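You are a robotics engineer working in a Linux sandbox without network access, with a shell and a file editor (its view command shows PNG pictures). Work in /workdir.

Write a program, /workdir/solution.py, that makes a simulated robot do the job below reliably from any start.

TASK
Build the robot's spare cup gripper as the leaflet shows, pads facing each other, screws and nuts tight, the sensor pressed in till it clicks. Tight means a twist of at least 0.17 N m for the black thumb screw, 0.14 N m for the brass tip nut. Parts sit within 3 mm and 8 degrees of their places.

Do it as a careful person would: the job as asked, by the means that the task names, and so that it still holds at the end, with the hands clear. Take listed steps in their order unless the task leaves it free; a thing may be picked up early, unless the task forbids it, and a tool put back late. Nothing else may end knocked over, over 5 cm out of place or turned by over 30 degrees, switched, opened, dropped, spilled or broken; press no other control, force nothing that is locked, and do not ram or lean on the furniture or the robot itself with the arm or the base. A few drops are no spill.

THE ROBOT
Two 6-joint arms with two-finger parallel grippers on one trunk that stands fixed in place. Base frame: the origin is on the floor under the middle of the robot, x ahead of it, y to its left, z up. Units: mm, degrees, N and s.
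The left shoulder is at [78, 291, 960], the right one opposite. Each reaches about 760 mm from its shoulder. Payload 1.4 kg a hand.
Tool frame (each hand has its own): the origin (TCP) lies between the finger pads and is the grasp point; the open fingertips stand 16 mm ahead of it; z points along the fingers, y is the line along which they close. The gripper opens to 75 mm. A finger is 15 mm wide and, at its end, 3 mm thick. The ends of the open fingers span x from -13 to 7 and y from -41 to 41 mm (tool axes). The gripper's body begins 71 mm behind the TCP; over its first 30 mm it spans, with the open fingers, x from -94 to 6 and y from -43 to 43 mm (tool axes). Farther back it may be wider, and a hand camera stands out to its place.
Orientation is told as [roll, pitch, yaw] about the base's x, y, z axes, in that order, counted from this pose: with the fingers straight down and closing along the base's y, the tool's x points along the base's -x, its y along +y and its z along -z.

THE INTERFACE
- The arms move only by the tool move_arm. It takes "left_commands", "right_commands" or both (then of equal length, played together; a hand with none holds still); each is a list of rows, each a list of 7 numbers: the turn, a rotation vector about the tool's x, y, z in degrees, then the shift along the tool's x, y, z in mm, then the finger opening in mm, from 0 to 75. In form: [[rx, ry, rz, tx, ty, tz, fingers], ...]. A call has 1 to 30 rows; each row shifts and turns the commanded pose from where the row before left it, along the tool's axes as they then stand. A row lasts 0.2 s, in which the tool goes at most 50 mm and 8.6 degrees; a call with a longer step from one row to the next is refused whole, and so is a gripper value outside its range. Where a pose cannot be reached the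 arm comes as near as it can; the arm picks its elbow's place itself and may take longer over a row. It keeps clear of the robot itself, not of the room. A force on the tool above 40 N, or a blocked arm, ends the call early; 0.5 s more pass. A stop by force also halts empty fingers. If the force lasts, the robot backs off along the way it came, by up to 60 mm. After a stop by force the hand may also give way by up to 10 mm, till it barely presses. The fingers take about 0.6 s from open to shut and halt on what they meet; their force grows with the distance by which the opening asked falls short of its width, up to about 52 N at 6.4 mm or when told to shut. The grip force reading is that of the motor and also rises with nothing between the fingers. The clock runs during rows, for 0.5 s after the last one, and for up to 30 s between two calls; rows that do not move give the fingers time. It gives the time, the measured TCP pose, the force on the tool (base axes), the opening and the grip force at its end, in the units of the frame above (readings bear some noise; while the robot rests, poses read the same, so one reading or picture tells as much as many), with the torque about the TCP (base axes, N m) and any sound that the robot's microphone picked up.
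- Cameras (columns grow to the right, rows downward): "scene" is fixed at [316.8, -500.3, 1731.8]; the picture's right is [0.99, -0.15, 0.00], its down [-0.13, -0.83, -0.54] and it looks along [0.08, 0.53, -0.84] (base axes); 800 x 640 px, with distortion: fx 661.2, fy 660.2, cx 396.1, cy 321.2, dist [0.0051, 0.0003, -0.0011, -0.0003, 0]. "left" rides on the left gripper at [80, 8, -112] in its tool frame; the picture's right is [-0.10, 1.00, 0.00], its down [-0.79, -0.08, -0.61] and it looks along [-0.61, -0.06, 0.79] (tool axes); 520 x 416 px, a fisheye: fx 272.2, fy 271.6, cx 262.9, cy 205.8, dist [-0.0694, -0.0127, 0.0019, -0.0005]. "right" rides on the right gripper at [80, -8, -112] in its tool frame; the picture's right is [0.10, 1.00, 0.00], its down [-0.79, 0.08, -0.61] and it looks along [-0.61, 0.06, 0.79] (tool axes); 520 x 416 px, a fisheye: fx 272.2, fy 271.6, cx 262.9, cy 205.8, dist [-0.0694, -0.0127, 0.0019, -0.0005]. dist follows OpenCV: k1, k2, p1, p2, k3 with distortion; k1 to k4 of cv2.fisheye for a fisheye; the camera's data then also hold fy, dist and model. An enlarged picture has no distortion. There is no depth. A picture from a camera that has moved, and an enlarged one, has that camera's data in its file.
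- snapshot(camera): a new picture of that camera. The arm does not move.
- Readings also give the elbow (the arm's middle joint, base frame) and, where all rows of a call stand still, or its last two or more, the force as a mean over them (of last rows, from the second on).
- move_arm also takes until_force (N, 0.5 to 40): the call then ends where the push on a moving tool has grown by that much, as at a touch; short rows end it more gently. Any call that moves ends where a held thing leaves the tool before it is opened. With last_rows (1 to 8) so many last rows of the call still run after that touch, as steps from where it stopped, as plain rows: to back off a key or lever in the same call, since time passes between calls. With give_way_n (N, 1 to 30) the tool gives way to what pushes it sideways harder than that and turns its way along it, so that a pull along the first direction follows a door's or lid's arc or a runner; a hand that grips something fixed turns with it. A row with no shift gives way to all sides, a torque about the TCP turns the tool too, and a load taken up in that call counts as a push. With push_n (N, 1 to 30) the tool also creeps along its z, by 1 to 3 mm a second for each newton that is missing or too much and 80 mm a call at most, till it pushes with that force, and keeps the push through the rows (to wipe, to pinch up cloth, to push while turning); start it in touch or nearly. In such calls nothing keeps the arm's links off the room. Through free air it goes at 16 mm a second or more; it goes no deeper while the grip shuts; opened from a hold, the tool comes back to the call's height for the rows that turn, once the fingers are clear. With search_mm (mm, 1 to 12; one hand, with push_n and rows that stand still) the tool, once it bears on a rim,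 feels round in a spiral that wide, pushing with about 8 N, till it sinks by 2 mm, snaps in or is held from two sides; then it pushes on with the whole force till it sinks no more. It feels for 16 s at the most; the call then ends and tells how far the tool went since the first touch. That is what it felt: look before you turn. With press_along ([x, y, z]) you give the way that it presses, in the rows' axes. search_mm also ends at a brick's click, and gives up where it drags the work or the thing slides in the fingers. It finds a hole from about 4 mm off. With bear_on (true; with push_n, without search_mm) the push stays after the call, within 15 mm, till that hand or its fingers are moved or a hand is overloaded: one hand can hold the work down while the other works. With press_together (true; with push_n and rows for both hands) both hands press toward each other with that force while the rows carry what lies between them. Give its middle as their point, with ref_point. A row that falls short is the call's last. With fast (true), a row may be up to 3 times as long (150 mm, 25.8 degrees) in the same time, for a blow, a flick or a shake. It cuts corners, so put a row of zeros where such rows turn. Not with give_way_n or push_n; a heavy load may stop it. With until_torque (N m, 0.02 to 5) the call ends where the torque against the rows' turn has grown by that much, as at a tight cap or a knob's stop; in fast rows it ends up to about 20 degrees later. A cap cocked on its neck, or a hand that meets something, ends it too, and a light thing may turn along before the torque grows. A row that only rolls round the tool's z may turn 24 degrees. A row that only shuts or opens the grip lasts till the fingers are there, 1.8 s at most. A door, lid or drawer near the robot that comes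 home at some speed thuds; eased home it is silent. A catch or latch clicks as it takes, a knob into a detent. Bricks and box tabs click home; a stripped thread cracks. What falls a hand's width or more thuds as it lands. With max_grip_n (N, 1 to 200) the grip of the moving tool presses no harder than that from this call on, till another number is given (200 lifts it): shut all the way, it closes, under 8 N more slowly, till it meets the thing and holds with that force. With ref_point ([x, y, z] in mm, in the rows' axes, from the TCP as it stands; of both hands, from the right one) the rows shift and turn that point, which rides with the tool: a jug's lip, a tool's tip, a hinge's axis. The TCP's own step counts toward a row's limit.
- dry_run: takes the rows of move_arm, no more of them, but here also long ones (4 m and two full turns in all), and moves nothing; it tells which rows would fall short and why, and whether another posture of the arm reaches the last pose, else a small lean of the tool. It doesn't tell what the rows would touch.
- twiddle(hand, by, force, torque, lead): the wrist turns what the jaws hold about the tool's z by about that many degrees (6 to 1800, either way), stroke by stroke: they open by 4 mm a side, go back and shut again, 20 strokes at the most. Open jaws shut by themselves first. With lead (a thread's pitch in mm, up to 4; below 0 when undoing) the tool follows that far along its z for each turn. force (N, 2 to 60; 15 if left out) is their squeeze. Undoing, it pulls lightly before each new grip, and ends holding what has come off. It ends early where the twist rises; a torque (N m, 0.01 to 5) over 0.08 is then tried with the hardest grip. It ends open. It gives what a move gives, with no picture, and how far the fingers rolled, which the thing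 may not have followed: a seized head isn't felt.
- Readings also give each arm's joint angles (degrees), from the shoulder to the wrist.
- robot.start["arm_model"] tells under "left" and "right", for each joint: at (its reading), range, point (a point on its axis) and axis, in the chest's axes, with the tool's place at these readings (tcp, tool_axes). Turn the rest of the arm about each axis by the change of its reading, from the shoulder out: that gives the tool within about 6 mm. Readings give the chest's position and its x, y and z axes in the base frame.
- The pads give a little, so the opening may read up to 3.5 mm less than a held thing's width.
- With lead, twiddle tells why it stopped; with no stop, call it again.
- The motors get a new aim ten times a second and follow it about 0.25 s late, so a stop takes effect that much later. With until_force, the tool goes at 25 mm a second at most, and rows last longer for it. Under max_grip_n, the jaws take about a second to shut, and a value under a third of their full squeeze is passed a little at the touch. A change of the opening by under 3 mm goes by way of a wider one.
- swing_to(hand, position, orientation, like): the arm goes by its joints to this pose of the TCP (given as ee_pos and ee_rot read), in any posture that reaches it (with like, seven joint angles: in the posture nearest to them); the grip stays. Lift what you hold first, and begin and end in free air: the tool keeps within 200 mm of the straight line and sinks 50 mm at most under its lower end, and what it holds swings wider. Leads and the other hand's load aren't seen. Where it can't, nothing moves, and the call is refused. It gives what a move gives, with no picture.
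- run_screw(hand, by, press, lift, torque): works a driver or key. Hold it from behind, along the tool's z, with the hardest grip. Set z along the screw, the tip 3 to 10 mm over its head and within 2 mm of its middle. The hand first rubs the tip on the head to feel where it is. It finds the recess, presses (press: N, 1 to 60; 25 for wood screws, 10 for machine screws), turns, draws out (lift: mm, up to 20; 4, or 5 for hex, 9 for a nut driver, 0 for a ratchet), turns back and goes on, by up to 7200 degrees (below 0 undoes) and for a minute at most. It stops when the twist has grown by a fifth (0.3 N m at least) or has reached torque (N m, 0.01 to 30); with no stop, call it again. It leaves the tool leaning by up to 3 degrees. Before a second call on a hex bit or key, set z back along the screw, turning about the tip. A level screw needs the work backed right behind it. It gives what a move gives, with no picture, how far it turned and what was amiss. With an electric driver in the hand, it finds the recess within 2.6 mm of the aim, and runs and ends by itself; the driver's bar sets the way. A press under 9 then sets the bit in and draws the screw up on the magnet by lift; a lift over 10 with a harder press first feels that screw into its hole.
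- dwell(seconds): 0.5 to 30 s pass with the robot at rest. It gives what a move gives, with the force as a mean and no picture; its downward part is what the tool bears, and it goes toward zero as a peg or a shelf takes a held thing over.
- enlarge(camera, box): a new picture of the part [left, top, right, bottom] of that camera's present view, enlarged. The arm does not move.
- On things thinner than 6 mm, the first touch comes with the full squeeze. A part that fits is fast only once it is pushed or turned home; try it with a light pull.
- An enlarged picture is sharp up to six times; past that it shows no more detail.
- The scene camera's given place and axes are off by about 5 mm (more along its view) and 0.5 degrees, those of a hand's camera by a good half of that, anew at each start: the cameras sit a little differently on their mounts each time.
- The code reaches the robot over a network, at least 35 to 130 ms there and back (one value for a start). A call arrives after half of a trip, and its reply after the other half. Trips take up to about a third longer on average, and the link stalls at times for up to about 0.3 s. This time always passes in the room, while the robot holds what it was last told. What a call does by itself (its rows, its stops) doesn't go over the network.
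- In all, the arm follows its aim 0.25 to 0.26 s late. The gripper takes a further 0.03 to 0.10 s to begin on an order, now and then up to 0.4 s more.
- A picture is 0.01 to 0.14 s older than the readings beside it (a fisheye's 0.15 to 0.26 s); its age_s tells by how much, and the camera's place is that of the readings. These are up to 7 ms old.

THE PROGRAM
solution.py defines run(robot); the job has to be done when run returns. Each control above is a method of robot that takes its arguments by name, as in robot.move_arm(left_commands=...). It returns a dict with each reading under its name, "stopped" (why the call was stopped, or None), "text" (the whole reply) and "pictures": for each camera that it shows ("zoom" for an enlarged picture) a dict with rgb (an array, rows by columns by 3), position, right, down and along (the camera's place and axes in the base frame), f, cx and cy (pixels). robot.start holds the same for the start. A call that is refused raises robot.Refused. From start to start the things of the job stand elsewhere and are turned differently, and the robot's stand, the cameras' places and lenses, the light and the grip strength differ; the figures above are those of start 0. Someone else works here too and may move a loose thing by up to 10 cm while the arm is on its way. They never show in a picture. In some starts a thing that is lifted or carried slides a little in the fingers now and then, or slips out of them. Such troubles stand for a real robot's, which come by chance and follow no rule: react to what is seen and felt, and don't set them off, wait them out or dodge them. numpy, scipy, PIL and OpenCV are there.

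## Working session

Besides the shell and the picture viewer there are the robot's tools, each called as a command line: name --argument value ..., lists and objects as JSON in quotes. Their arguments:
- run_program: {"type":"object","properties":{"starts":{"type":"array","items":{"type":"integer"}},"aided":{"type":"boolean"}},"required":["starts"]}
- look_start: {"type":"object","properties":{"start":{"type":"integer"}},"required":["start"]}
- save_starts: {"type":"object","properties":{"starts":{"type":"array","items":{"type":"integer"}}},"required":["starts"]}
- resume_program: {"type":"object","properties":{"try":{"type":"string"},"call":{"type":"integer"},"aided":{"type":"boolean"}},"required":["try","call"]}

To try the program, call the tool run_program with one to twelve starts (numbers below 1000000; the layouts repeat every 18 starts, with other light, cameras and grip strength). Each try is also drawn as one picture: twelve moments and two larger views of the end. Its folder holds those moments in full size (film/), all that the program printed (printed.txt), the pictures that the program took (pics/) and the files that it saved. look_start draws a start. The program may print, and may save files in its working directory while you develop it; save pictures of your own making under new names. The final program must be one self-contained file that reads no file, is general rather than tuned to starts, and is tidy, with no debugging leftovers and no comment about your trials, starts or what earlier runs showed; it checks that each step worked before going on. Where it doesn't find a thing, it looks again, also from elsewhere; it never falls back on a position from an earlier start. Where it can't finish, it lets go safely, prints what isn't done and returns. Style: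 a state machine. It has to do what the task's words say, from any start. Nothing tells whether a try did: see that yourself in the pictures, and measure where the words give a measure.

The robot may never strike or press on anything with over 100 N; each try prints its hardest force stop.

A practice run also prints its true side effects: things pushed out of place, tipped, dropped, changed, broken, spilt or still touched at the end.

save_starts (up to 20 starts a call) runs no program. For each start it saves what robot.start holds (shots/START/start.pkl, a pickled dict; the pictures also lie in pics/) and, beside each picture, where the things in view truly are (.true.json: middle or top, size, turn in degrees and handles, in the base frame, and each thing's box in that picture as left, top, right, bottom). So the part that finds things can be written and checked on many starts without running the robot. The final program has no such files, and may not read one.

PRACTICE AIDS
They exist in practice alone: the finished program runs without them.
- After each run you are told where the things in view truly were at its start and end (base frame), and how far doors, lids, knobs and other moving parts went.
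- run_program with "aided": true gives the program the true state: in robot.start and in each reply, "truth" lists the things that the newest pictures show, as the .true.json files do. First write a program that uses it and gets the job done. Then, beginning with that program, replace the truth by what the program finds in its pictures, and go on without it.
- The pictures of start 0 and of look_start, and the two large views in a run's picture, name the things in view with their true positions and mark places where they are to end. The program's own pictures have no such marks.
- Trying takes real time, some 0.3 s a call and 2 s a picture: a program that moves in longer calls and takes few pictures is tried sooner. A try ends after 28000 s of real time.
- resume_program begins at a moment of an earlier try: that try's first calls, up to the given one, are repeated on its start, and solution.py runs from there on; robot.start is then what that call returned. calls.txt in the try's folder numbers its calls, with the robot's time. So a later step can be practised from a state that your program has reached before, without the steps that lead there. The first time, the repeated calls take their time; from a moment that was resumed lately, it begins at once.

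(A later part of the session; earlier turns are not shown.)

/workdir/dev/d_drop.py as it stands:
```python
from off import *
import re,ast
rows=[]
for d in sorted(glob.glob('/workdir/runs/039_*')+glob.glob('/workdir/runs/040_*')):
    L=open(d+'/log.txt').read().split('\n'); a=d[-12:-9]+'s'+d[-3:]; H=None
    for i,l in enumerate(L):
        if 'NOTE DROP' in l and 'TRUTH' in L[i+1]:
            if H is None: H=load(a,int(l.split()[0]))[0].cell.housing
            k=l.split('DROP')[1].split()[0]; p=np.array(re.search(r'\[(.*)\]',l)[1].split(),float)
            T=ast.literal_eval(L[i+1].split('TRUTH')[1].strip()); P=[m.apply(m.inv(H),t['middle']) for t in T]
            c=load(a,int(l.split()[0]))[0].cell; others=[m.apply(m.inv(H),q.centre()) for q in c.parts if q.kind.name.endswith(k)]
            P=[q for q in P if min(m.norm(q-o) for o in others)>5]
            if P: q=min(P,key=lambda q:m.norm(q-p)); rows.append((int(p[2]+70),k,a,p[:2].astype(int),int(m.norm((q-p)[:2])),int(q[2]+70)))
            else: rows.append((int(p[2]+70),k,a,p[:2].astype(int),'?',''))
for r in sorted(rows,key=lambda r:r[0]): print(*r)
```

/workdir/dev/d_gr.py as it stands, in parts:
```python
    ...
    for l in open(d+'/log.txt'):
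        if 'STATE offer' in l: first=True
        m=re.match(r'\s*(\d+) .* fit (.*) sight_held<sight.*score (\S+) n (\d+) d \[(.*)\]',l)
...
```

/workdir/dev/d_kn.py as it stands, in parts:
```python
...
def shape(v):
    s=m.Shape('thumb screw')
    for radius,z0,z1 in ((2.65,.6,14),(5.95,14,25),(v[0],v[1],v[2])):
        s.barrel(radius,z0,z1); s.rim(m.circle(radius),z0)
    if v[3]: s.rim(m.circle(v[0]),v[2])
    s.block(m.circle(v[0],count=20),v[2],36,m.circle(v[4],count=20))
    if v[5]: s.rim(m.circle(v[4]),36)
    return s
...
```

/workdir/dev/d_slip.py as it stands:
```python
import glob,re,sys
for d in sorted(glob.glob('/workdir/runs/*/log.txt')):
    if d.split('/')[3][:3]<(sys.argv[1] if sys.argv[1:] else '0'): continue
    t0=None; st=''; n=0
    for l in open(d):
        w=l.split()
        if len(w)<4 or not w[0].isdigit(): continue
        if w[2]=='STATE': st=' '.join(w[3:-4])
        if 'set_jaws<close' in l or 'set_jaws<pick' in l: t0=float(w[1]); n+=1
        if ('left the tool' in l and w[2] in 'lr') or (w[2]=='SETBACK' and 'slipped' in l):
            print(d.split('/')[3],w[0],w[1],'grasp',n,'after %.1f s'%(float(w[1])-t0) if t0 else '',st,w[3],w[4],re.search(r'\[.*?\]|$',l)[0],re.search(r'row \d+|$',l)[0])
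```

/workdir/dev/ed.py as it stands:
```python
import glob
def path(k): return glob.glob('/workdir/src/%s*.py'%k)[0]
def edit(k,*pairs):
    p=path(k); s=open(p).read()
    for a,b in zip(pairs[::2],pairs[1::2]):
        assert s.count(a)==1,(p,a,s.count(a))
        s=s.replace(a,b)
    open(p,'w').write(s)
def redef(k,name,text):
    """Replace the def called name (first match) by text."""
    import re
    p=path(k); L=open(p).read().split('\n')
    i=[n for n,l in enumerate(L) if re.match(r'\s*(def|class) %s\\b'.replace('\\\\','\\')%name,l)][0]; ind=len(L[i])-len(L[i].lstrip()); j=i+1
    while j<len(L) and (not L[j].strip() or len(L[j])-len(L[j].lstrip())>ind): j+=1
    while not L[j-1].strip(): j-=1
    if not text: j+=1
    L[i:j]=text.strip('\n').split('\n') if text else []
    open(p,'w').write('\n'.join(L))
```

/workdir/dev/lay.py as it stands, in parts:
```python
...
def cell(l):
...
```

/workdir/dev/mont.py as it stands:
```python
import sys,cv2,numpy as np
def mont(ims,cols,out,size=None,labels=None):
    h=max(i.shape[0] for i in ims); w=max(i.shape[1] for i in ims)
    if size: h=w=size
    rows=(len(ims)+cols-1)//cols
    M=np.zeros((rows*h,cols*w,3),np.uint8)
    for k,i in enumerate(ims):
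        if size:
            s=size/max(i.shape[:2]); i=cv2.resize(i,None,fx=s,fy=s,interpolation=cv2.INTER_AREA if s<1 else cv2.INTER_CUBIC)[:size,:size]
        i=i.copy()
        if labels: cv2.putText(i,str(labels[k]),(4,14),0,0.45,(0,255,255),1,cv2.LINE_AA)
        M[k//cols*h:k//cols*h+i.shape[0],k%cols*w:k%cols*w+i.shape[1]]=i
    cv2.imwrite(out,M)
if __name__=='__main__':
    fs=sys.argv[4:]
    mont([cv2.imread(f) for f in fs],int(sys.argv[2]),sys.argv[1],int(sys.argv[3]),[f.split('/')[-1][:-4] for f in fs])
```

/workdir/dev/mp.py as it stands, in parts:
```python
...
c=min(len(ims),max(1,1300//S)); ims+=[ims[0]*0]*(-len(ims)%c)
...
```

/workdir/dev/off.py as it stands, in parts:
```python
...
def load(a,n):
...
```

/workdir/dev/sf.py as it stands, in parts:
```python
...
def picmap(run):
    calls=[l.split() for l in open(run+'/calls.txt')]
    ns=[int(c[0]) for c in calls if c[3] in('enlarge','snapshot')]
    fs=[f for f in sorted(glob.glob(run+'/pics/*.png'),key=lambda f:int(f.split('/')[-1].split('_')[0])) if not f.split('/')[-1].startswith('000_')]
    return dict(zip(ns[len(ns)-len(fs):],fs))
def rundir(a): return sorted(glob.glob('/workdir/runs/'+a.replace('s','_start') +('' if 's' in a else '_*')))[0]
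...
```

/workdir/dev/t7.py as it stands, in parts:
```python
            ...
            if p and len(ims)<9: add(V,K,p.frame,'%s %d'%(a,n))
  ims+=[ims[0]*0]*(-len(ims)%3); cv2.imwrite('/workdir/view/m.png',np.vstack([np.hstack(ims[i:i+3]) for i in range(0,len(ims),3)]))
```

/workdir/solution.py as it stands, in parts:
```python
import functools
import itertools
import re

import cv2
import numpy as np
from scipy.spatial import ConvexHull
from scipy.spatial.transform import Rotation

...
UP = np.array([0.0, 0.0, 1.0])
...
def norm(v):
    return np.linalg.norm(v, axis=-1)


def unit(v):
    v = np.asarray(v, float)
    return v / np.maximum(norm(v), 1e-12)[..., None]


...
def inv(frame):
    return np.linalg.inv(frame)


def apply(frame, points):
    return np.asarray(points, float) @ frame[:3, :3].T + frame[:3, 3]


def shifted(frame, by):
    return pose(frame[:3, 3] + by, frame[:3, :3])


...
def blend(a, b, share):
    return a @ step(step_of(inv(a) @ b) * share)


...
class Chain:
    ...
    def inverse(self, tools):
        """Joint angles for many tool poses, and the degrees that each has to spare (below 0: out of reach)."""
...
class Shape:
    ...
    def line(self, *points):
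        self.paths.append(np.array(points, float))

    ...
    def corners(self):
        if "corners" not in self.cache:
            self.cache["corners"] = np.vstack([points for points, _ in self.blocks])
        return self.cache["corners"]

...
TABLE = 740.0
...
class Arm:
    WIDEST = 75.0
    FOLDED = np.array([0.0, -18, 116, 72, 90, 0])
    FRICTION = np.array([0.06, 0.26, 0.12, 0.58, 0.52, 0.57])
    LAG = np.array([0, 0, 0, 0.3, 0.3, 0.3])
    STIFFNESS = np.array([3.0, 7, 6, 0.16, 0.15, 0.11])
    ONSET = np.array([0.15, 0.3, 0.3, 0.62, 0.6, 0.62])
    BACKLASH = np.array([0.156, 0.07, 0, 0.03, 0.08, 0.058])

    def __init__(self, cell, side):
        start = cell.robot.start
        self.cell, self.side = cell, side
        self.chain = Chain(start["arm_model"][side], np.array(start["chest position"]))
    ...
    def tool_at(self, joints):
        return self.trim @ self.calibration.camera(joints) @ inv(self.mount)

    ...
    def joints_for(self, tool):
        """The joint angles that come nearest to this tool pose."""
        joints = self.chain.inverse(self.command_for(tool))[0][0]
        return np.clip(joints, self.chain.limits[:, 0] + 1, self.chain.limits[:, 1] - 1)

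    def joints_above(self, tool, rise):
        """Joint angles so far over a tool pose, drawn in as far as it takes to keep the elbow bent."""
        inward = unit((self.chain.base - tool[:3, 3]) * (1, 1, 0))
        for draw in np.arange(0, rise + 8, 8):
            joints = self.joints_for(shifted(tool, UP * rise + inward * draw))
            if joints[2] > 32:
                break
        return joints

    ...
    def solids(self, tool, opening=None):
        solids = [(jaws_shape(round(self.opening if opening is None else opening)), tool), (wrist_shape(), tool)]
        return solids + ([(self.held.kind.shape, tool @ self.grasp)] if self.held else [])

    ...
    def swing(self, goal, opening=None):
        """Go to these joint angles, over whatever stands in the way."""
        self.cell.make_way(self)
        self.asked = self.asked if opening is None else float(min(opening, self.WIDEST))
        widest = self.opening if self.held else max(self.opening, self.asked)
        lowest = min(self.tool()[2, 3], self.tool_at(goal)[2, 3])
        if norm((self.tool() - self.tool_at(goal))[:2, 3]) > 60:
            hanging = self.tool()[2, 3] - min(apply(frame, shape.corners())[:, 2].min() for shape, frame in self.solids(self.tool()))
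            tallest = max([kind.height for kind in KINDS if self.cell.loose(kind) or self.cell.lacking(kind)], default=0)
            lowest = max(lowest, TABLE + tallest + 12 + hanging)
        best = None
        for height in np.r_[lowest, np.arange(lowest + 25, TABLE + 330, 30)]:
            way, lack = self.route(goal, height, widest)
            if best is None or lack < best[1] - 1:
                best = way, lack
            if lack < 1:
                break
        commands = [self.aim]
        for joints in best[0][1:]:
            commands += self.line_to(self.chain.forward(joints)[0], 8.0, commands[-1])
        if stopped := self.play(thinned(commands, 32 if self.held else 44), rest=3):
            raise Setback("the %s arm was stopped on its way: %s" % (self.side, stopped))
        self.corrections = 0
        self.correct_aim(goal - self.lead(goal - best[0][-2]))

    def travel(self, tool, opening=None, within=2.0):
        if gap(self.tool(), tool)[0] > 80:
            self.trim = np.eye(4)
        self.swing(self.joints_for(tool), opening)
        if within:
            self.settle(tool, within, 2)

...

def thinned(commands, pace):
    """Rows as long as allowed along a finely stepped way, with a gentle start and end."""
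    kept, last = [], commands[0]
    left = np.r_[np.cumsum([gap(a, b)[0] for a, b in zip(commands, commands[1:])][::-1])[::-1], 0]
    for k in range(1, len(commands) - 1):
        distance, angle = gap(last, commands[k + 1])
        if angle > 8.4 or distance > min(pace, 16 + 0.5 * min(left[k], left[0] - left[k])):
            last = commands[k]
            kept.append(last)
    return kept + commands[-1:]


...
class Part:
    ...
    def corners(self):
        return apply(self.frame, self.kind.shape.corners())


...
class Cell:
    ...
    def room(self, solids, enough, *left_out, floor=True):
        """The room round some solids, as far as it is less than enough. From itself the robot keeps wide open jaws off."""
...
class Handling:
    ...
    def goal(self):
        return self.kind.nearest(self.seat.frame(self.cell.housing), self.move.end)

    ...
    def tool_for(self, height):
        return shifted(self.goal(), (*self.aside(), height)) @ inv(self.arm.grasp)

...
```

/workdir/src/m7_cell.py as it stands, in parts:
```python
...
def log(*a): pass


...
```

```bash
cd /workdir/dev; export OMP_NUM_THREADS=1; grep -h -m1 TRUTH ../runs/040_start180/log.txt | cut -c1-400; sed -i "s/t\['middle'\]/next(v for k_,v in t.items() if k_.startswith(('middle','position','cent')))/" d_drop.py; python d_drop.py; python d_slip.py 030
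```

```text
  70  105.0 TRUTH [{'name': 'brass pinion', 'centre': [480.0, 150.0, 805.0], 'size': [19.0, 19.0, 9.0], 'yaw': -180.0, 'tilt': 0, 'foot_top_z': [800.0, 809.0]}]
030_start104 1062 1227.8 grasp 6 after 5.7 s insert 23 swing<travel [271.7 388.9 952.6] row 13
030_start104 1293 1449.7 grasp 10 after 42.2 s tighten 12 circle<wind [371.5 355.1 842.9] row 12
030_start104 1354 1517.2 grasp 11 after 49.7 s tighten 12 circle<wind [372.4 354.9 842.5] row 12
032_start126 554 814.5 grasp 8 after 269.4 s tighten thumb screw 10 circle<stroke_on [482.3  61.2 868.6] row 8
032_start127 554 741.5 grasp 8 after 211.7 s tighten thumb screw 9 circle<stroke_on [486.   98.8 855.4] row 6
032_start127 1235 1548.1 grasp 19 after 139.7 s tighten tip nut 17 circle<stroke_on [480.8 249.7 902.3] row 17
032_start127 1252 1577.3 grasp 19 after 168.9 s recover tip nut 1 relax<withdraw [479.7 249.1 901.6] row 1
032_start127 1272 1623.6 grasp 19 after 215.2 s tighten tip nut 6 circle<stroke_on [478.1 249.7 901.4] row 6
032_start127 1284 1646.3 grasp 19 after 237.9 s tighten tip nut 17 circle<stroke_on [461.7 261.5 905.9] row 9
032_start127 1301 1668.8 grasp 19 after 260.4 s tighten tip nut 17 circle<stroke_on [460.9 263.8 905.2] row 10
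032_start127 1318 1693.4 grasp 19 after 285.0 s tighten tip nut 17 circle<stroke_on [481.2 249.5 901.4] row 17
032_start127 1356 1784.5 grasp 19 after 376.1 s tighten tip nut 6 circle<stroke_on [478.3 249.9 902.7] row 6
032_start128 459 417.5 grasp 5 after 5.1 s insert dowel 14 swing<travel [ 434.5 -238.6  871.7] row 11
032_start138 146 151.1 grasp 3 after 7.9 s relay jaw rack the jaw  
032_start138 1507 1583.5 grasp 20 after 4.6 s insert tip plate 19 swing<travel [423.7 -25.  952.4] row 8
032_start138 1784 1900.7 grasp 23 after 152.1 s tighten tip nut 12 circle<stroke_on [478.2  38.5 920.6] row 12
032_start138 1850 2038.2 grasp 23 after 289.6 s tighten tip nut 12 circle<stroke_on [481.   35.3 919.1] row 9
032_start138 1867 2061.3 grasp 23 after 312.7 s tighten tip nut 12 circle<stroke_on [462.8  55.9 916.8] row 10
038_start145 244 302.2 grasp 6 after 6.8 s offer cover 19 swing<travel [476.5 197.8 924.7] row 18
038_start156 551 835.8 grasp 10 after 2.6 s pick sensor the sensor  
038_start159 167 227.1 grasp 5 after 6.3 s offer jaw rack 30 swing<travel [561.8 327.4 999. ] row 14
038_start160 392 539.1 grasp 10 after 5.5 s offer thumb screw 18 swing<travel [534.6 -66.8 978.4] row 10
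039_start163 77 122.6 grasp 1 after 13.0 s offer pinion the pinion  
039_start167 132 199.8 grasp 1 after 14.1 s offer pinion the pinion  
039_start168 628 788.4 grasp 8 after 14.7 s offer jaw rack the jaw  
039_start169 121 174.5 grasp 3 after 8.2 s offer jaw rack the jaw  
039_start173 111 151.3 grasp 1 after 2.6 s pick pinion the pinion  
039_start173 168 216.1 grasp 3 after 2.6 s pick jaw rack the jaw  
039_start176 80 115.3 grasp 1 after 12.7 s offer pinion the pinion  
039_start179 117 159.3 grasp 2 after 9.6 s offer pinion the pinion  
040_start180 70 105.0 grasp 1 after 10.5 s offer pinion the pinion  
040_start181 115 170.1 grasp 2 after 5.4 s offer jaw rack 20 swing<travel [392.1 218.3 925.3] row 11
040_start182 280 380.6 grasp 7 after 11.1 s offer cover the cover  
040_start184 873 1385.5 grasp 17 after 9.9 s offer pad the pad  
040_start187 333 419.4 grasp 6 after 72.6 s put_back cover 22 swing<travel [485.6 115.  949.1] row 6
040_start187 356 458.7 grasp 7 after 11.8 s offer cover the cover  
040_start188 633 795.6 grasp 12 after 30.0 s offer cover 14 settle<bring [480.7 198.  847.2] row 14
040_start188 635 798.0 grasp 12 after 32.4 s offer cover the cover  
040_start188 1148 1593.3 grasp 21 after 7.2 s offer pad 30 swing<travel [366.2 126.2 958. ] row 19Traceback (most recent call last):
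  File "/workdir/dev/d_drop.py", line 8, in <module>
    if H is None: H=load(a,int(l.split()[0]))[0].cell.housing
                    ~~~~^^^^^^^^^^^^^^^^^^^^^
  File "/workdir/dev/off.py", line 14, in load
    run=rundir(a); R=Rep(run); fixed={'robot':R}
                     ~~~^^^^^
  File "/workdir/dev/off.py", line 8, in __init__
    def __init__(s,run): s.pm=picmap(run); s.n=0
                              ~~~~~~^^^^^
  File "/workdir/dev/sf.py", line 12, in picmap
    calls=[l.split() for l in open(run+'/calls.txt')]
                              ~~~~^^^^^^^^^^^^^^^^^^
FileNotFoundError: [Errno 2] No such file or directory: '/workdir/runs/039_start179/calls.txt'
```

```bash
cd /workdir/dev; export OMP_NUM_THREADS=1; sed -i "s|^    L=open(d+'/log.txt')|    if not os.path.exists(d+'/calls.txt'): continue\n    L=open(d+'/log.txt')|; s/^import re,ast/import re,ast,os/" d_drop.py; python d_drop.py
```

```text
13 sensor 040s184 [-210  -30] 5 10
25 nut 039s162 [-33 120] 3 7
30 pad 039s172 [ 59 123] 179 7
57 finger 039s162 [-293  -43] 36 14
66 finger 039s162 [-199  -11] 111 28
73 pinion 040s180 [ 0 -1] 8 65
74 pinion 039s167 [0 1] 3 65
75 pinion 039s163 [0 0] 6 65
75 rack 039s168 [58  0] 67 106
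76 rack 039s167 [58 -1] 36 109
76 pinion 039s176 [ 0 -1] 21 70
82 rack 039s167 [-56   2] 169 5
85 rack 039s169 [58  0] 34 107
85 rack 040s184 [-59   0] 41 117
85 pinion 040s189 [-2  0] 15 70
89 sensor 039s166 [1 1] 18 86
91 dowel 039s163 [-166  134] 7 19
91 screw 040s185 [101   0] 348 18
100 screw 039s173 [-117    9] 64 17
102 dowel 039s168 [-151   45] 91 29
103 pad 039s162 [-386  -45] 44 7
107 pinion 039s168 [-17  26] 65 9
107 plate 039s172 [ 57 -85] 26 4
109 screw 039s162 [  78 -108] 7 18
109 rack 039s163 [ -1 118] 46 53
109 plate 039s172 [-58 122] 20 4
109 nut 040s184 [-128  133] 11 7
110 nut 040s182 [-367  -46] 7 7
115 pad 040s186 [-116 -103] 62 11
117 dowel 039s175 [-213  111] 25 19
120 screw 039s172 [265  36] 99 9
122 sensor 039s172 [-1  3] 120 10
122 finger 040s183 [-315  -16] 23 14
132 pinion 039s169 [265 -31] 88 4
152 rack 039s169 [137  45] 111 13
162 pad 039s162 [ 88 121] 123 110
167 finger 040s183 [-60   0] 161 14
167 rack 040s188 [346 -52] 113 7
169 cover 040s182 [ 3 -1] 23 89
170 cover 040s187 [-1 -2] 12 89
175 nut 039s172 [-125  -11] 241 7
177 nut 040s191 [-133  -31] 130 7
182 plate 040s183 [55 -2] 3 139
183 finger 040s180 [-68  -1] 155 28
184 dowel 040s180 [20 -3] 158 3
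185 pad 040s184 [-39   0] 5 110
186 pad 040s188 [-113   75] 102 17
187 screw 039s172 [-15  78] 60 18
188 plate 039s162 [-14 108] 108 138
188 finger 040s188 [46 11] 88 12
191 plate 039s172 [49 67] 131 139
191 dowel 040s180 [-139   21] 23 3
204 screw 040s190 [73 51] 80 18
209 pad 039s172 [176  62] 30 7
240 pad 040s190 [ 50 104] 125 15
```

```bash
cd /workdir/dev; export OMP_NUM_THREADS=1; cp ../solution.py ../snap/solution_041.py; cat > e1.py <<'EOF'
from ed import *
edit('m1','''import itertools
import re

import cv2''','''import itertools
import os
import re

os.environ.setdefault("OMP_NUM_THREADS", "1")

import cv2''')
redef('m6','joints_above','''
    def joints_off(self, tool, shift):
        """Joint angles for a tool pose shifted by so much, drawn in as far as it takes to keep the elbow bent."""
        inward = unit((self.chain.base - tool[:3, 3]) * (1, 1, 0))
        for draw in np.arange(0, norm(shift) + 8, 8):
            joints = self.joints_for(shifted(tool, shift + inward * draw))
            if joints[2] > 32:
                break
        return joints
''')
redef('m6','route','''
    def room_at(self, tool, opening=None):
        return self.cell.room(self.solids(tool, opening), self.BERTH + 1, self.held)

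    def berths(self, tools, opening=None):
        """The room that is wanted at each pose of a way: less near its ends."""
        ramps = [min(self.room_at(tools[k], opening), 8) - 2 + 0.5 * norm((tools - tools[k])[:, :2, 3]) for k in (0, -1)]
        return np.minimum(self.BERTH, np.minimum(*ramps))

    def lack(self, way, opening):
        """How much room a way lacks where it is narrowest."""
        tools = np.array([self.tool_at(joints) for joints in way])
        return max(0.0, (self.berths(tools, opening) - [self.room_at(tool, opening) for tool in tools]).max())

    def level_route(self, goal, height):
        """Joint angles on a way up to this height, across and down to the goal."""
        ladders = []
        for joints in (self.joints, goal):
            tool = self.tool_at(joints)
            rises = np.arange(height - tool[2, 3], 0, -35.0)[::-1]
            ladders.append([joints] + [self.joints_off(tool, UP * rise) for rise in rises])
        up, down = ladders
        return up[:-1] + list(stepped(up[-1], down[-1])) + down[-2::-1]

    def low_route(self, goal, floor):
        """Joint angles on a way that keeps a held part low and off the table's edge, so that it won't go far if it falls."""
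        tools, housing = np.array([self.tool_at(joints) for joints in stepped(self.joints, goal, 1.5)]), self.cell.housing
        shares = np.linspace(0, 1, len(tools))
        outward = apply(inv(housing), tools[:, :3, 3])[:, 1].clip(0)
        shifts = np.outer((outward - outward[0] * (1 - shares) ** 3 - outward[-1] * shares ** 3).clip(0), -housing[:3, 1])
        stations = np.array([shifted(tool, shift) for tool, shift in zip(tools, shifts)])
        berths = self.berths(stations)
        heights = np.minimum(self.climb(stations, berths, floor), self.climb(stations[::-1], berths[::-1], floor)[::-1])
        shifts[:, 2] = [heights[max(k - 1, 0):k + 2].max() for k in range(len(tools))] - tools[:, 2, 3]
        return [self.joints] + [self.joints_off(tool, shift) for tool, shift in zip(tools, shifts)] + [goal]

    def climb(self, stations, berths, floor):
        """The least heights, never falling, at which the tool clears the floor and gives these berths."""
        height, heights = stations[0, 2, 3], []
        for station, berth in zip(stations, berths):
            height = max(height, min(floor, stations[0, 2, 3] + 0.7 * norm((station - stations[0])[:2, 3])))
            while height < self.CEILING and self.room_at(shifted(station, UP * (height - station[2, 3]))) < berth:
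                height += 8
            heights.append(height)
        return np.array(heights)
''')
edit('m6','''        best = None
        for height in np.r_[lowest, np.arange(lowest + 25, TABLE + 330, 30)]:
            way, lack = self.route(goal, height, widest)
''','''        best, routes = None, [(self.low_route, lowest)] * bool(self.held)
        for route, height in routes + [(self.level_route, height) for height in [lowest, *np.arange(lowest + 25, self.CEILING, 30)]]:
            way = route(goal, height)
            lack = self.lack(way, widest)
''','''    WIDEST = 75.0
''','''    WIDEST = 75.0
    BERTH = 22.0
    CEILING = TABLE + 330
''','''def thinned(commands''','''def stepped(start, goal, fineness=1.0):
    """Joint angles in small steps from one posture to another."""
    count = int(np.ceil(fineness * np.abs((goal - start) / (3, 4, 4, 8, 8, 12)).max() + 1e-3))
    return np.linspace(start, goal, count + 1)


def thinned(commands''')
EOF
python e1.py; grep -n joints_above ../src/*.py; cat > t10.py <<'EOF'
from off import *
import time,re
import matplotlib
EOF
python t10.py; cat > t10.py <<'EOF'
from off import *
import time,re
class Stop(Exception): pass
def risk(c,P):
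    L=m.apply(m.inv(c.housing),P[:,:3]); s=20+0.3*P[:,3]
    return 0.6*np.exp(-(190-L[:,1])/s)+0.3*np.exp(-np.maximum(L[:,1]+190,0)/s)
tot=np.zeros((2,4)); ims=[]
for a in sys.argv[1:]:
    for l in open(rundir(a)+'/log.txt'):
        if ' STATE offer' not in l: continue
        n=int(l.split()[0]); out=[]; im=np.full((330,400,3),255,np.uint8)
        for new in (0,1):
            job,nm,R=load(a,n); h=job.handling; arm=h.arm; c=job.cell; got=[]; lacks=[]
            if not arm.held: break
            def play(cmds,**k): got.extend(cmds); raise Stop
            arm.play=play; lk=arm.lack; arm.lack=lambda *x:(lacks.append(lk(*x)),lacks[-1])[1]
            if not new: arm.low_route=arm.level_route
            t=time.time()
            try: arm.travel(h.tool_for(h.seat.top+14))
            except Stop: pass
            t=time.time()-t; J=arm.chain.inverse(got)[0]; T=[arm.tool_at(j) for j in J]
            P=np.array([np.r_[m.apply(x@arm.grasp,h.kind.weight_centre),m.apply(x@arm.grasp,h.kind.shape.corners())[:,2].min()-740] for x in T])
            r=risk(c,P); rooms=[arm.room_at(m.blend(x,y,s)) for x,y in zip([arm.tool()]+T,T) for s in (.5,1)]
            tot[new]+=(r.sum()*.2,r.mean(),len(r),1); out.append('rows %2d risk %.2f mean %.3f room %4.1f dj %2.0f tries %d %.2fs'%(len(r),r.sum()*.2,r.mean(),min(rooms),np.abs(np.diff(J,axis=0)).max(),len(lacks),t))
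            L=m.apply(m.inv(c.housing),P[:,:3]); col=(0,0,255) if not new else (0,150,0)
            cv2.polylines(im,[np.c_[200+L[:,0]*.4,90+L[:,1]*.4].astype(np.int32)],False,col); cv2.polylines(im,[np.c_[200+L[:,0]*.4,320-P[:,3]*.5].astype(np.int32)],False,col)
        else:
            cv2.rectangle(im,(154,79),(246,101),0); cv2.line(im,(0,166),(400,166),0); cv2.rectangle(im,(154,285),(246,320),0); cv2.putText(im,h.kind.name,(3,14),0,.5,0); ims.append(im)
            print(a,n,'%-11s'%h.kind.name,' | '.join(out))
print(tot/tot[0,3]); ims=ims[:16]; ims+=[ims[0]*0]*(-len(ims)%4); cv2.imwrite('/workdir/view/m.png',np.vstack([np.hstack(ims[i:i+4]) for i in range(0,len(ims),4)]))
print(arm.chain.limits)
EOF
ls -d ../runs/038*|head -3; python t10.py 038s144 038s157
```

```text
../runs/038_start144
../runs/038_start145
../runs/038_start146
038s144 67 pinion      rows 14 risk 0.12 mean 0.044 room  7.9 dj  7 tries 3 0.19s | rows 12 risk 0.08 mean 0.034 room  7.9 dj  6 tries 1 0.17s
038s144 96 jaw rack    rows 18 risk 0.07 mean 0.020 room 14.3 dj  6 tries 1 0.08s | rows 13 risk 0.05 mean 0.019 room 14.3 dj  7 tries 1 0.16s
038s144 140 jaw rack    rows 16 risk 0.12 mean 0.036 room 14.3 dj  5 tries 3 0.15s | rows 15 risk 0.09 mean 0.030 room 14.3 dj  6 tries 1 0.19s
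038s144 171 dowel       rows 21 risk 0.45 mean 0.107 room  7.7 dj  8 tries 6 0.37s | rows 18 risk 0.19 mean 0.054 room  7.2 dj 11 tries 1 0.25s
038s144 200 dowel       rows 10 risk 0.16 mean 0.079 room  7.5 dj  8 tries 3 0.10s | rows 10 risk 0.06 mean 0.032 room  7.5 dj 17 tries 1 0.14s
038s144 236 cover       rows 38 risk 0.82 mean 0.108 room 13.6 dj  6 tries 6 0.26s | rows 23 risk 0.18 mean 0.040 room 13.6 dj  7 tries 1 0.20s
038s144 273 thumb screw rows 12 risk 0.06 mean 0.026 room 14.6 dj  8 tries 4 0.12s | rows  7 risk 0.02 mean 0.015 room 14.6 dj 10 tries 1 0.09s
038s144 446 thumb screw rows 40 risk 0.37 mean 0.046 room 12.9 dj  5 tries 4 0.21s | rows 31 risk 0.08 mean 0.013 room 12.9 dj  5 tries 1 0.27s
038s144 567 sensor      rows 11 risk 0.07 mean 0.032 room 14.0 dj 10 tries 4 0.31s | rows  8 risk 0.04 mean 0.025 room 13.9 dj 13 tries 1 0.22s
038s144 625 finger      rows 10 risk 0.11 mean 0.054 room 14.1 dj  6 tries 6 0.20s | rows  9 risk 0.08 mean 0.042 room 14.1 dj  8 tries 1 0.10s
038s144 685 finger      rows 17 risk 0.24 mean 0.069 room 14.2 dj 10 tries 7 0.36s | rows 14 risk 0.14 mean 0.051 room 14.2 dj 11 tries 1 0.18s
038s144 742 pad         rows 17 risk 0.22 mean 0.066 room  6.0 dj 10 tries 7 0.39s | rows 14 risk 0.13 mean 0.047 room  6.0 dj 11 tries 1 0.22s
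038s144 804 pad         rows 13 risk 0.16 mean 0.062 room  6.1 dj 10 tries 8 0.36s | rows 10 risk 0.09 mean 0.043 room  6.1 dj 10 tries 1 0.16s
038s144 837 tip plate   rows 21 risk 0.67 mean 0.161 room  7.0 dj 10 tries 7 0.41s | rows 17 risk 0.28 mean 0.082 room  7.0 dj 11 tries 1 0.22s
038s144 871 tip plate   rows 13 risk 0.24 mean 0.092 room  6.6 dj  6 tries 7 0.26s | rows 10 risk 0.12 mean 0.060 room  6.6 dj  9 tries 1 0.15s
038s144 907 tip nut     rows 18 risk 0.20 mean 0.055 room 11.2 dj  6 tries 7 0.25s | rows 16 risk 0.08 mean 0.025 room 11.2 dj  6 tries 1 0.26s
038s144 947 tip nut     rows 18 risk 0.43 mean 0.120 room  6.7 dj  8 tries 7 0.30s | rows 15 risk 0.18 mean 0.059 room  6.7 dj  9 tries 1 0.22s
038s144 1043 tip nut     rows 15 risk 0.23 mean 0.075 room 10.1 dj  6 tries 8 0.21s | rows 11 risk 0.08 mean 0.034 room 10.1 dj  5 tries 1 0.13sTraceback (most recent call last):
  File "/workdir/dev/t10.py", line 3, in <module>
    import matplotlib
ModuleNotFoundError: No module named 'matplotlib'
Traceback (most recent call last):
  File "/workdir/dev/t10.py", line 9, in <module>
    for l in open(rundir(a)+'/log.txt'):
                  ~~~~~~^^^
  File "/workdir/dev/sf.py", line 16, in rundir
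    def rundir(a): return sorted(glob.glob('/workdir/runs/'+a.replace('s','_start') +('' if 's' in a else '_*')))[0]
                          ~~~~~~~~~~~~~~~~~~~~~~~~~~~~~~~~~~~~~~~~~~~~~~~~~~~~~~~~~~~~~~~~~~~~~~~~~~~~~~~~~~~~~~~^^^
IndexError: list index out of range
```

```bash
cd /workdir/dev; export OMP_NUM_THREADS=1; ls -d ../runs/038*|sed 's/.*start//'|tr '\n' ' '; python t10.py $(ls -d ../runs/038*|sed 's/.*start/038s/') > /tmp/t10.txt; tail -8 /tmp/t10.txt; grep -v "tries 1 [0-9.]*s$" /tmp/t10.txt | head -20; awk -F'dj' '$3+0>17' /tmp/t10.txt
```

```text
144 145 146 147 149 151 153 154 156 158 159 160 [[ 0.32  0.08 18.47  1.  ]
 [ 0.15  0.05 15.55  1.  ]]
[[-148.  173.]
 [ -88.  118.]
 [   2.  175.]
 [ -88.   88.]
 [   2.  178.]
 [-118.  118.]]
038s149 354 thumb screw rows 22 risk 0.50 mean 0.114 room 14.5 dj  6 tries 5 0.18s | rows 22 risk 0.50 mean 0.114 room 14.5 dj  6 tries 5 0.28s
038s154 924 tip plate   rows 37 risk 1.15 mean 0.156 room  7.4 dj  6 tries 7 0.60s | rows 37 risk 1.15 mean 0.156 room  7.4 dj  6 tries 7 0.81s
038s156 438 thumb screw rows 25 risk 0.31 mean 0.062 room  8.1 dj 10 tries 7 0.82s | rows 25 risk 0.31 mean 0.062 room  8.1 dj 10 tries 7 1.24s
038s156 776 pad         rows 50 risk 1.67 mean 0.167 room  6.6 dj  8 tries 8 0.43s | rows 50 risk 1.67 mean 0.167 room  6.6 dj  8 tries 8 0.60s
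[[ 0.32  0.08 18.47  1.  ]
 [ 0.15  0.05 15.55  1.  ]]
[[-148.  173.]
 [ -88.  118.]
 [   2.  175.]
 [ -88.   88.]
 [   2.  178.]
 [-118.  118.]]
```

View /workdir/view/m.png

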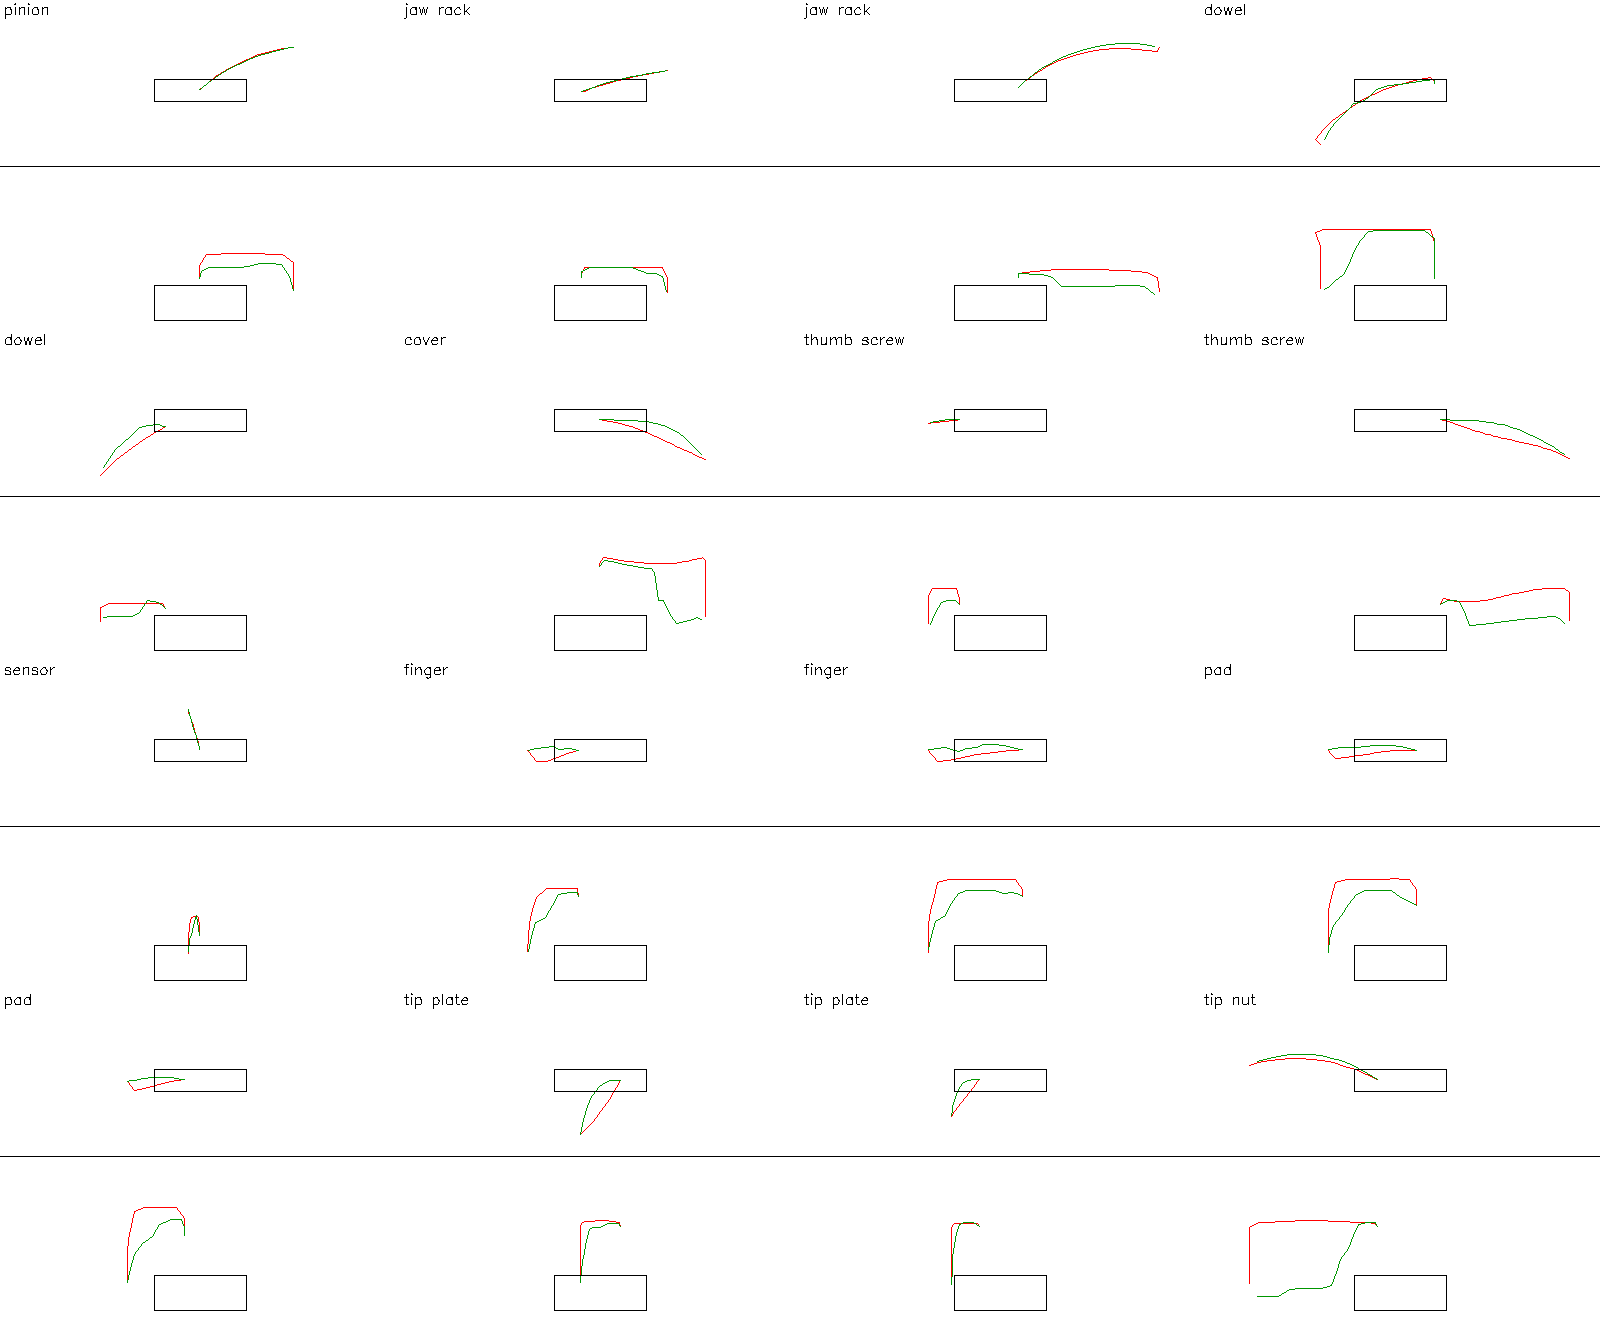

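```bash
cd /workdir/dev; export OMP_NUM_THREADS=1; cat > t11.py <<'EOF'
from off import *
class Stop(Exception): pass
for a,n in (('038s149',354),('038s154',924),('038s156',438),('038s156',776)):
    job,nm,R=load(a,n); h=job.handling; arm=h.arm; c=job.cell
    def lack(way,op):
        T=np.array([arm.tool_at(j) for j in way]); L=arm.berths(T,op)-[arm.room_at(t,op) for t in T]
        for k in np.flatnonzero(L>0.9): print(a,k,len(T),L[k].round(1),m.apply(m.inv(c.housing),T[k,:3,3]).round(),way[k].round())
        raise Stop
    arm.lack=lack
    try: arm.travel(h.tool_for(h.seat.top+14))
    except Stop: pass
EOF
python t11.py; cat mp.py; cat ../runs/041_start193/pics/0[01][05]_zoom.json; cat > wides.py <<'EOF'
import sys,json,glob
from sf import picmap,rundir
pm=picmap(rundir(sys.argv[1])); f0=json.load(open(rundir(sys.argv[1])+'/pics/000_scene.json')); out=[]
for n,f in sorted(pm.items()):
    j=json.load(open(f[:-4]+'.json'))
    if j['position']==f0['position'] and j['f']<2.9*f0['f']: out.append('%d(%s)'%(n,f.split('/')[-1].split('_')[0]))
print(*out)
EOF
for s in 193 196 197 202; do python wides.py 041s$s; done
```

```text
038s149 8 16 1.4 [ 40.   2. 146.] [18. 49. 40. 87. 91. 41.]
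038s149 9 16 1.0 [ 49.  -0. 146.] [16. 48. 42. 87. 91. 47.]
038s154 12 23 1.2 [ 76.  -2. 123.] [20. 55. 34. 87. 89. 26.]
038s156 20 32 4.0 [-61. -50.  84.] [ 37.  59.  38.  53.  91. -12.]
038s156 21 32 2.8 [-46. -47.  84.] [39. 59. 39. 51. 94. -8.]
038s156 5 24 2.6 [-65.  47. 131.] [ 43.  54.  35.  87.  99. -33.]
038s156 7 24 1.3 [-47.  41. 138.] [ 38.  53.  34.  87.  96. -18.]
038s156 8 24 0.9 [-42.  38. 139.] [ 35.  53.  34.  87.  94. -10.]
"""mp.py size run:pic ... -> view/m.png"""
import sys,cv2,numpy as np
from sf import picmap,rundir
S=int(sys.argv[1]); ims=[]
for a in sys.argv[2:]:
    r,n=a.split(':'); im=cv2.imread(picmap(rundir(r))[int(n)]); 
    if im.shape[0]==im.shape[1]==520: im=im[::-1,::-1]
    k=S/max(im.shape[:2]); im=cv2.resize(im,None,fx=k,fy=k,interpolation=cv2.INTER_AREA); o=np.zeros((S,S,3),np.uint8); o[:im.shape[0],:im.shape[1]]=im[:S,:S]; cv2.putText(o,a,(3,14),0,.5,(0,255,255)); ims.append(o)
c=min(len(ims),max(1,1300//S)); ims+=[ims[0]*0]*(-len(ims)%c)
cv2.imwrite('/workdir/view/m.png',np.vstack([np.hstack(ims[i:i+c]) for i in range(0,len(ims),c)]))
{"position": [301.1, -615.3, 1625.3], "right": [0.9752, -0.2211, 0.0], "down": [-0.1727, -0.7618, -0.6243], "along": [0.1381, 0.6089, -0.7812], "f": 3017.9, "cx": 349.8, "cy": 423.3, "age_s": 0.027}{"position": [301.1, -615.3, 1625.3], "right": [0.9752, -0.2211, 0.0], "down": [-0.1727, -0.7618, -0.6243], "along": [0.1381, 0.6089, -0.7812], "f": 860.4, "cx": 368.8, "cy": 299.5, "age_s": 0.031}{"position": [301.1, -615.3, 1625.3], "right": [0.9752, -0.2211, 0.0], "down": [-0.1727, -0.7618, -0.6243], "along": [0.1381, 0.6089, -0.7812], "f": 4823.2, "cx": 609.4, "cy": 1137.1, "age_s": 0.029}3(004) 7(009) 8(010) 9(011) 14(017) 29(035) 35(042) 41(049) 46(054) 49(057) 52(061) 56(065) 59(068) 133(156) 137(161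) 139(163) 361(400) 363(402) 365(405) 748(803) 750(805) 751(806) 936(995) 939(998) 941(1000) 945(1005) 947(1007) 950(1010) 954(1014) 956(1016) 959(1019) 1020(1081) 1023(1084) 1024(1085) 1073(1135) 1078(1140) 1080(1142)
3(004) 7(009) 8(010) 10(012) 16(018) 27(031) 35(041) 38(045) 40(047) 41(048) 44(052) 46(054) 47(055) 196(227) 199(230) 201(232) 218(251) 221(254) 223(257) 240(276) 243(279) 245(282) 396(442) 398(444) 400(446) 401(447) 403(449) 405(451) 407(454) 409(456) 411(458) 415(462) 417(464) 419(467) 421(469) 423(471) 425(473) 430(479) 432(481) 434(483) 443(493) 445(495) 447(497) 452(502) 454(504) 456(507) 461(512) 463(514) 465(516) 523(578) 525(580) 526(581) 529(584) 531(586) 532(587) 535(590) 537(592) 538(593) 563(619) 565(621) 566(622) 569(626) 571(628) 572(629) 575(632) 577(634) 578(635) 619(677) 621(679) 622(680) 625(684) 627(686) 628(687) 631(690) 633(692) 634(693) 637(696) 639(698) 640(699) 643(702) 645(704) 646(705) 649(708) 651(710) 652(712)
3(004) 7(009) 8(010) 9(011) 14(016) 29(034) 373(411) 374(412) 1014(1072) 1019(1077) 1024(1082) 1030(1088) 1035(1093) 1040(1098) 1211(1273) 1218(1280) 1223(1285) 1229(1291) 1234(1296) 1240(1302) 1281(1344) 1288(1351) 1293(1356) 1299(1362) 1304(1367) 1310(1373) 1348(1412) 1354(1418) 1359(1423) 1365(1429) 1370(1434) 1376(1440) 1414(1479) 1421(1486) 1426(1491) 1432(1497) 1437(1502) 1443(1508) 1464(1530) 1471(1537) 1476(1542) 1480(1546) 1485(1551) 1490(1556) 1549(1616) 1555(1622) 1560(1627) 1565(1632) 1570(1637) 1575(1642) 1594(1661) 1601(1668) 1606(1673) 1612(1679) 1617(1684) 1623(1690) 1676(1744) 1681(1749) 1686(1754) 1691(1759) 1696(1764) 1701(1769) 1738(1807) 1744(1813) 1748(1817) 1753(1822) 1758(1827) 1764(1833)
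3(004) 7(009) 8(010) 9(011) 16(019) 30(035) 41(048) 72(086) 78(094) 81(097) 115(136) 122(143) 127(148) 138(162) 144(168) 149(173) 153(178) 160(186) 168(194) 171(197) 179(206) 186(213) 343(378) 345(380) 348(383) 354(390) 356(392) 359(395) 362(399) 364(401) 367(404) 715(764) 719(768) 722(771)
```

```bash
cd /workdir/dev; export OMP_NUM_THREADS=1; cat > e1.py <<'EOF'
from ed import *
edit('m6','berths = self.berths(stations)','berths = 1.15 * self.berths(stations)','self.BERTH + 1, self.held','self.BERTH + 4, self.held')
EOF
python e1.py; python t11.py; cat > pl.py <<'EOF'
"""pl.py run from to [h|s] -> list of picture calls"""
import sys,json
from sf import picmap,rundir
pm=picmap(rundir(sys.argv[1])); f0=json.load(open(rundir(sys.argv[1])+'/pics/000_scene.json'))
print(*['%s:%d'%(sys.argv[1],n) for n,f in sorted(pm.items()) if int(sys.argv[2])<=n<=int(sys.argv[3]) and ('s' if json.load(open(f[:-4]+'.json'))['position']==f0['position'] else 'h') in (sys.argv[4:] or ['hs'])[0]])
EOF
python pl.py 041s193 1060 1125; python mp.py 260 $(python pl.py 041s193 1073 1115)
```

```text
038s154 12 23 1.1 [ 76.  -3. 124.] [20. 55. 33. 87. 89. 26.]
038s156 6 24 1.0 [-53.  47. 139.] [ 40.  52.  36.  87.  97. -25.]
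041s193:1060 041s193:1063 041s193:1073 041s193:1074 041s193:1075 041s193:1076 041s193:1077 041s193:1078 041s193:1079 041s193:1080 041s193:1082 041s193:1085 041s193:1088 041s193:1097 041s193:1098 041s193:1102 041s193:1103 041s193:1108 041s193:1109 041s193:1111 041s193:1112 041s193:1115 041s193:1116 041s193:1119 041s193:1120
```

View /workdir/view/m.png

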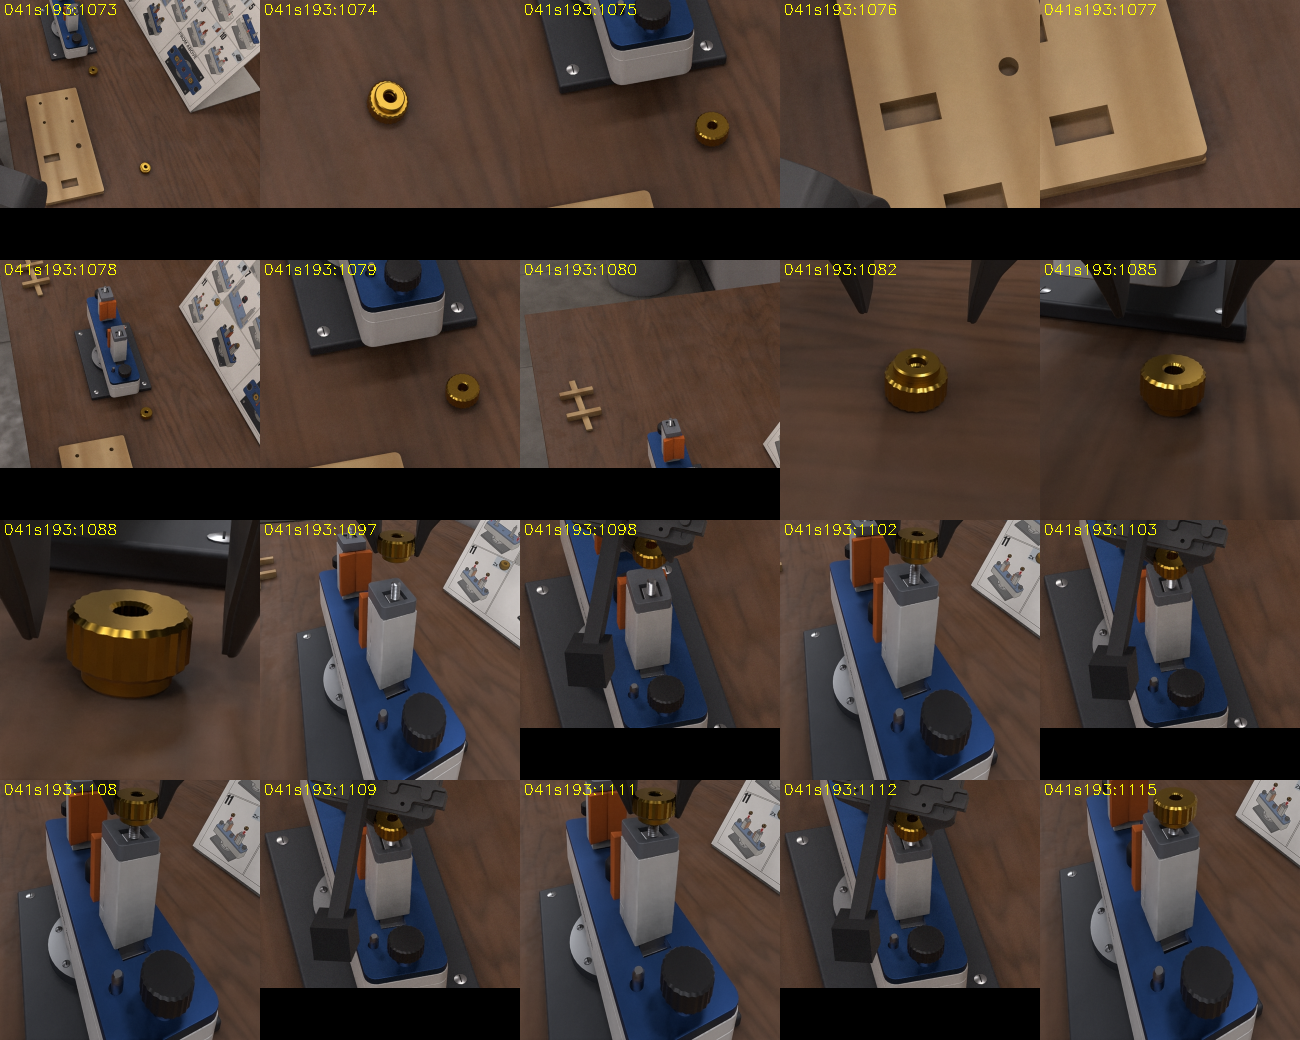

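```bash
cd /workdir/dev; python mp.py 215 $(python pl.py 041s193 1165 1310 h)
```

```text
(no output)
```

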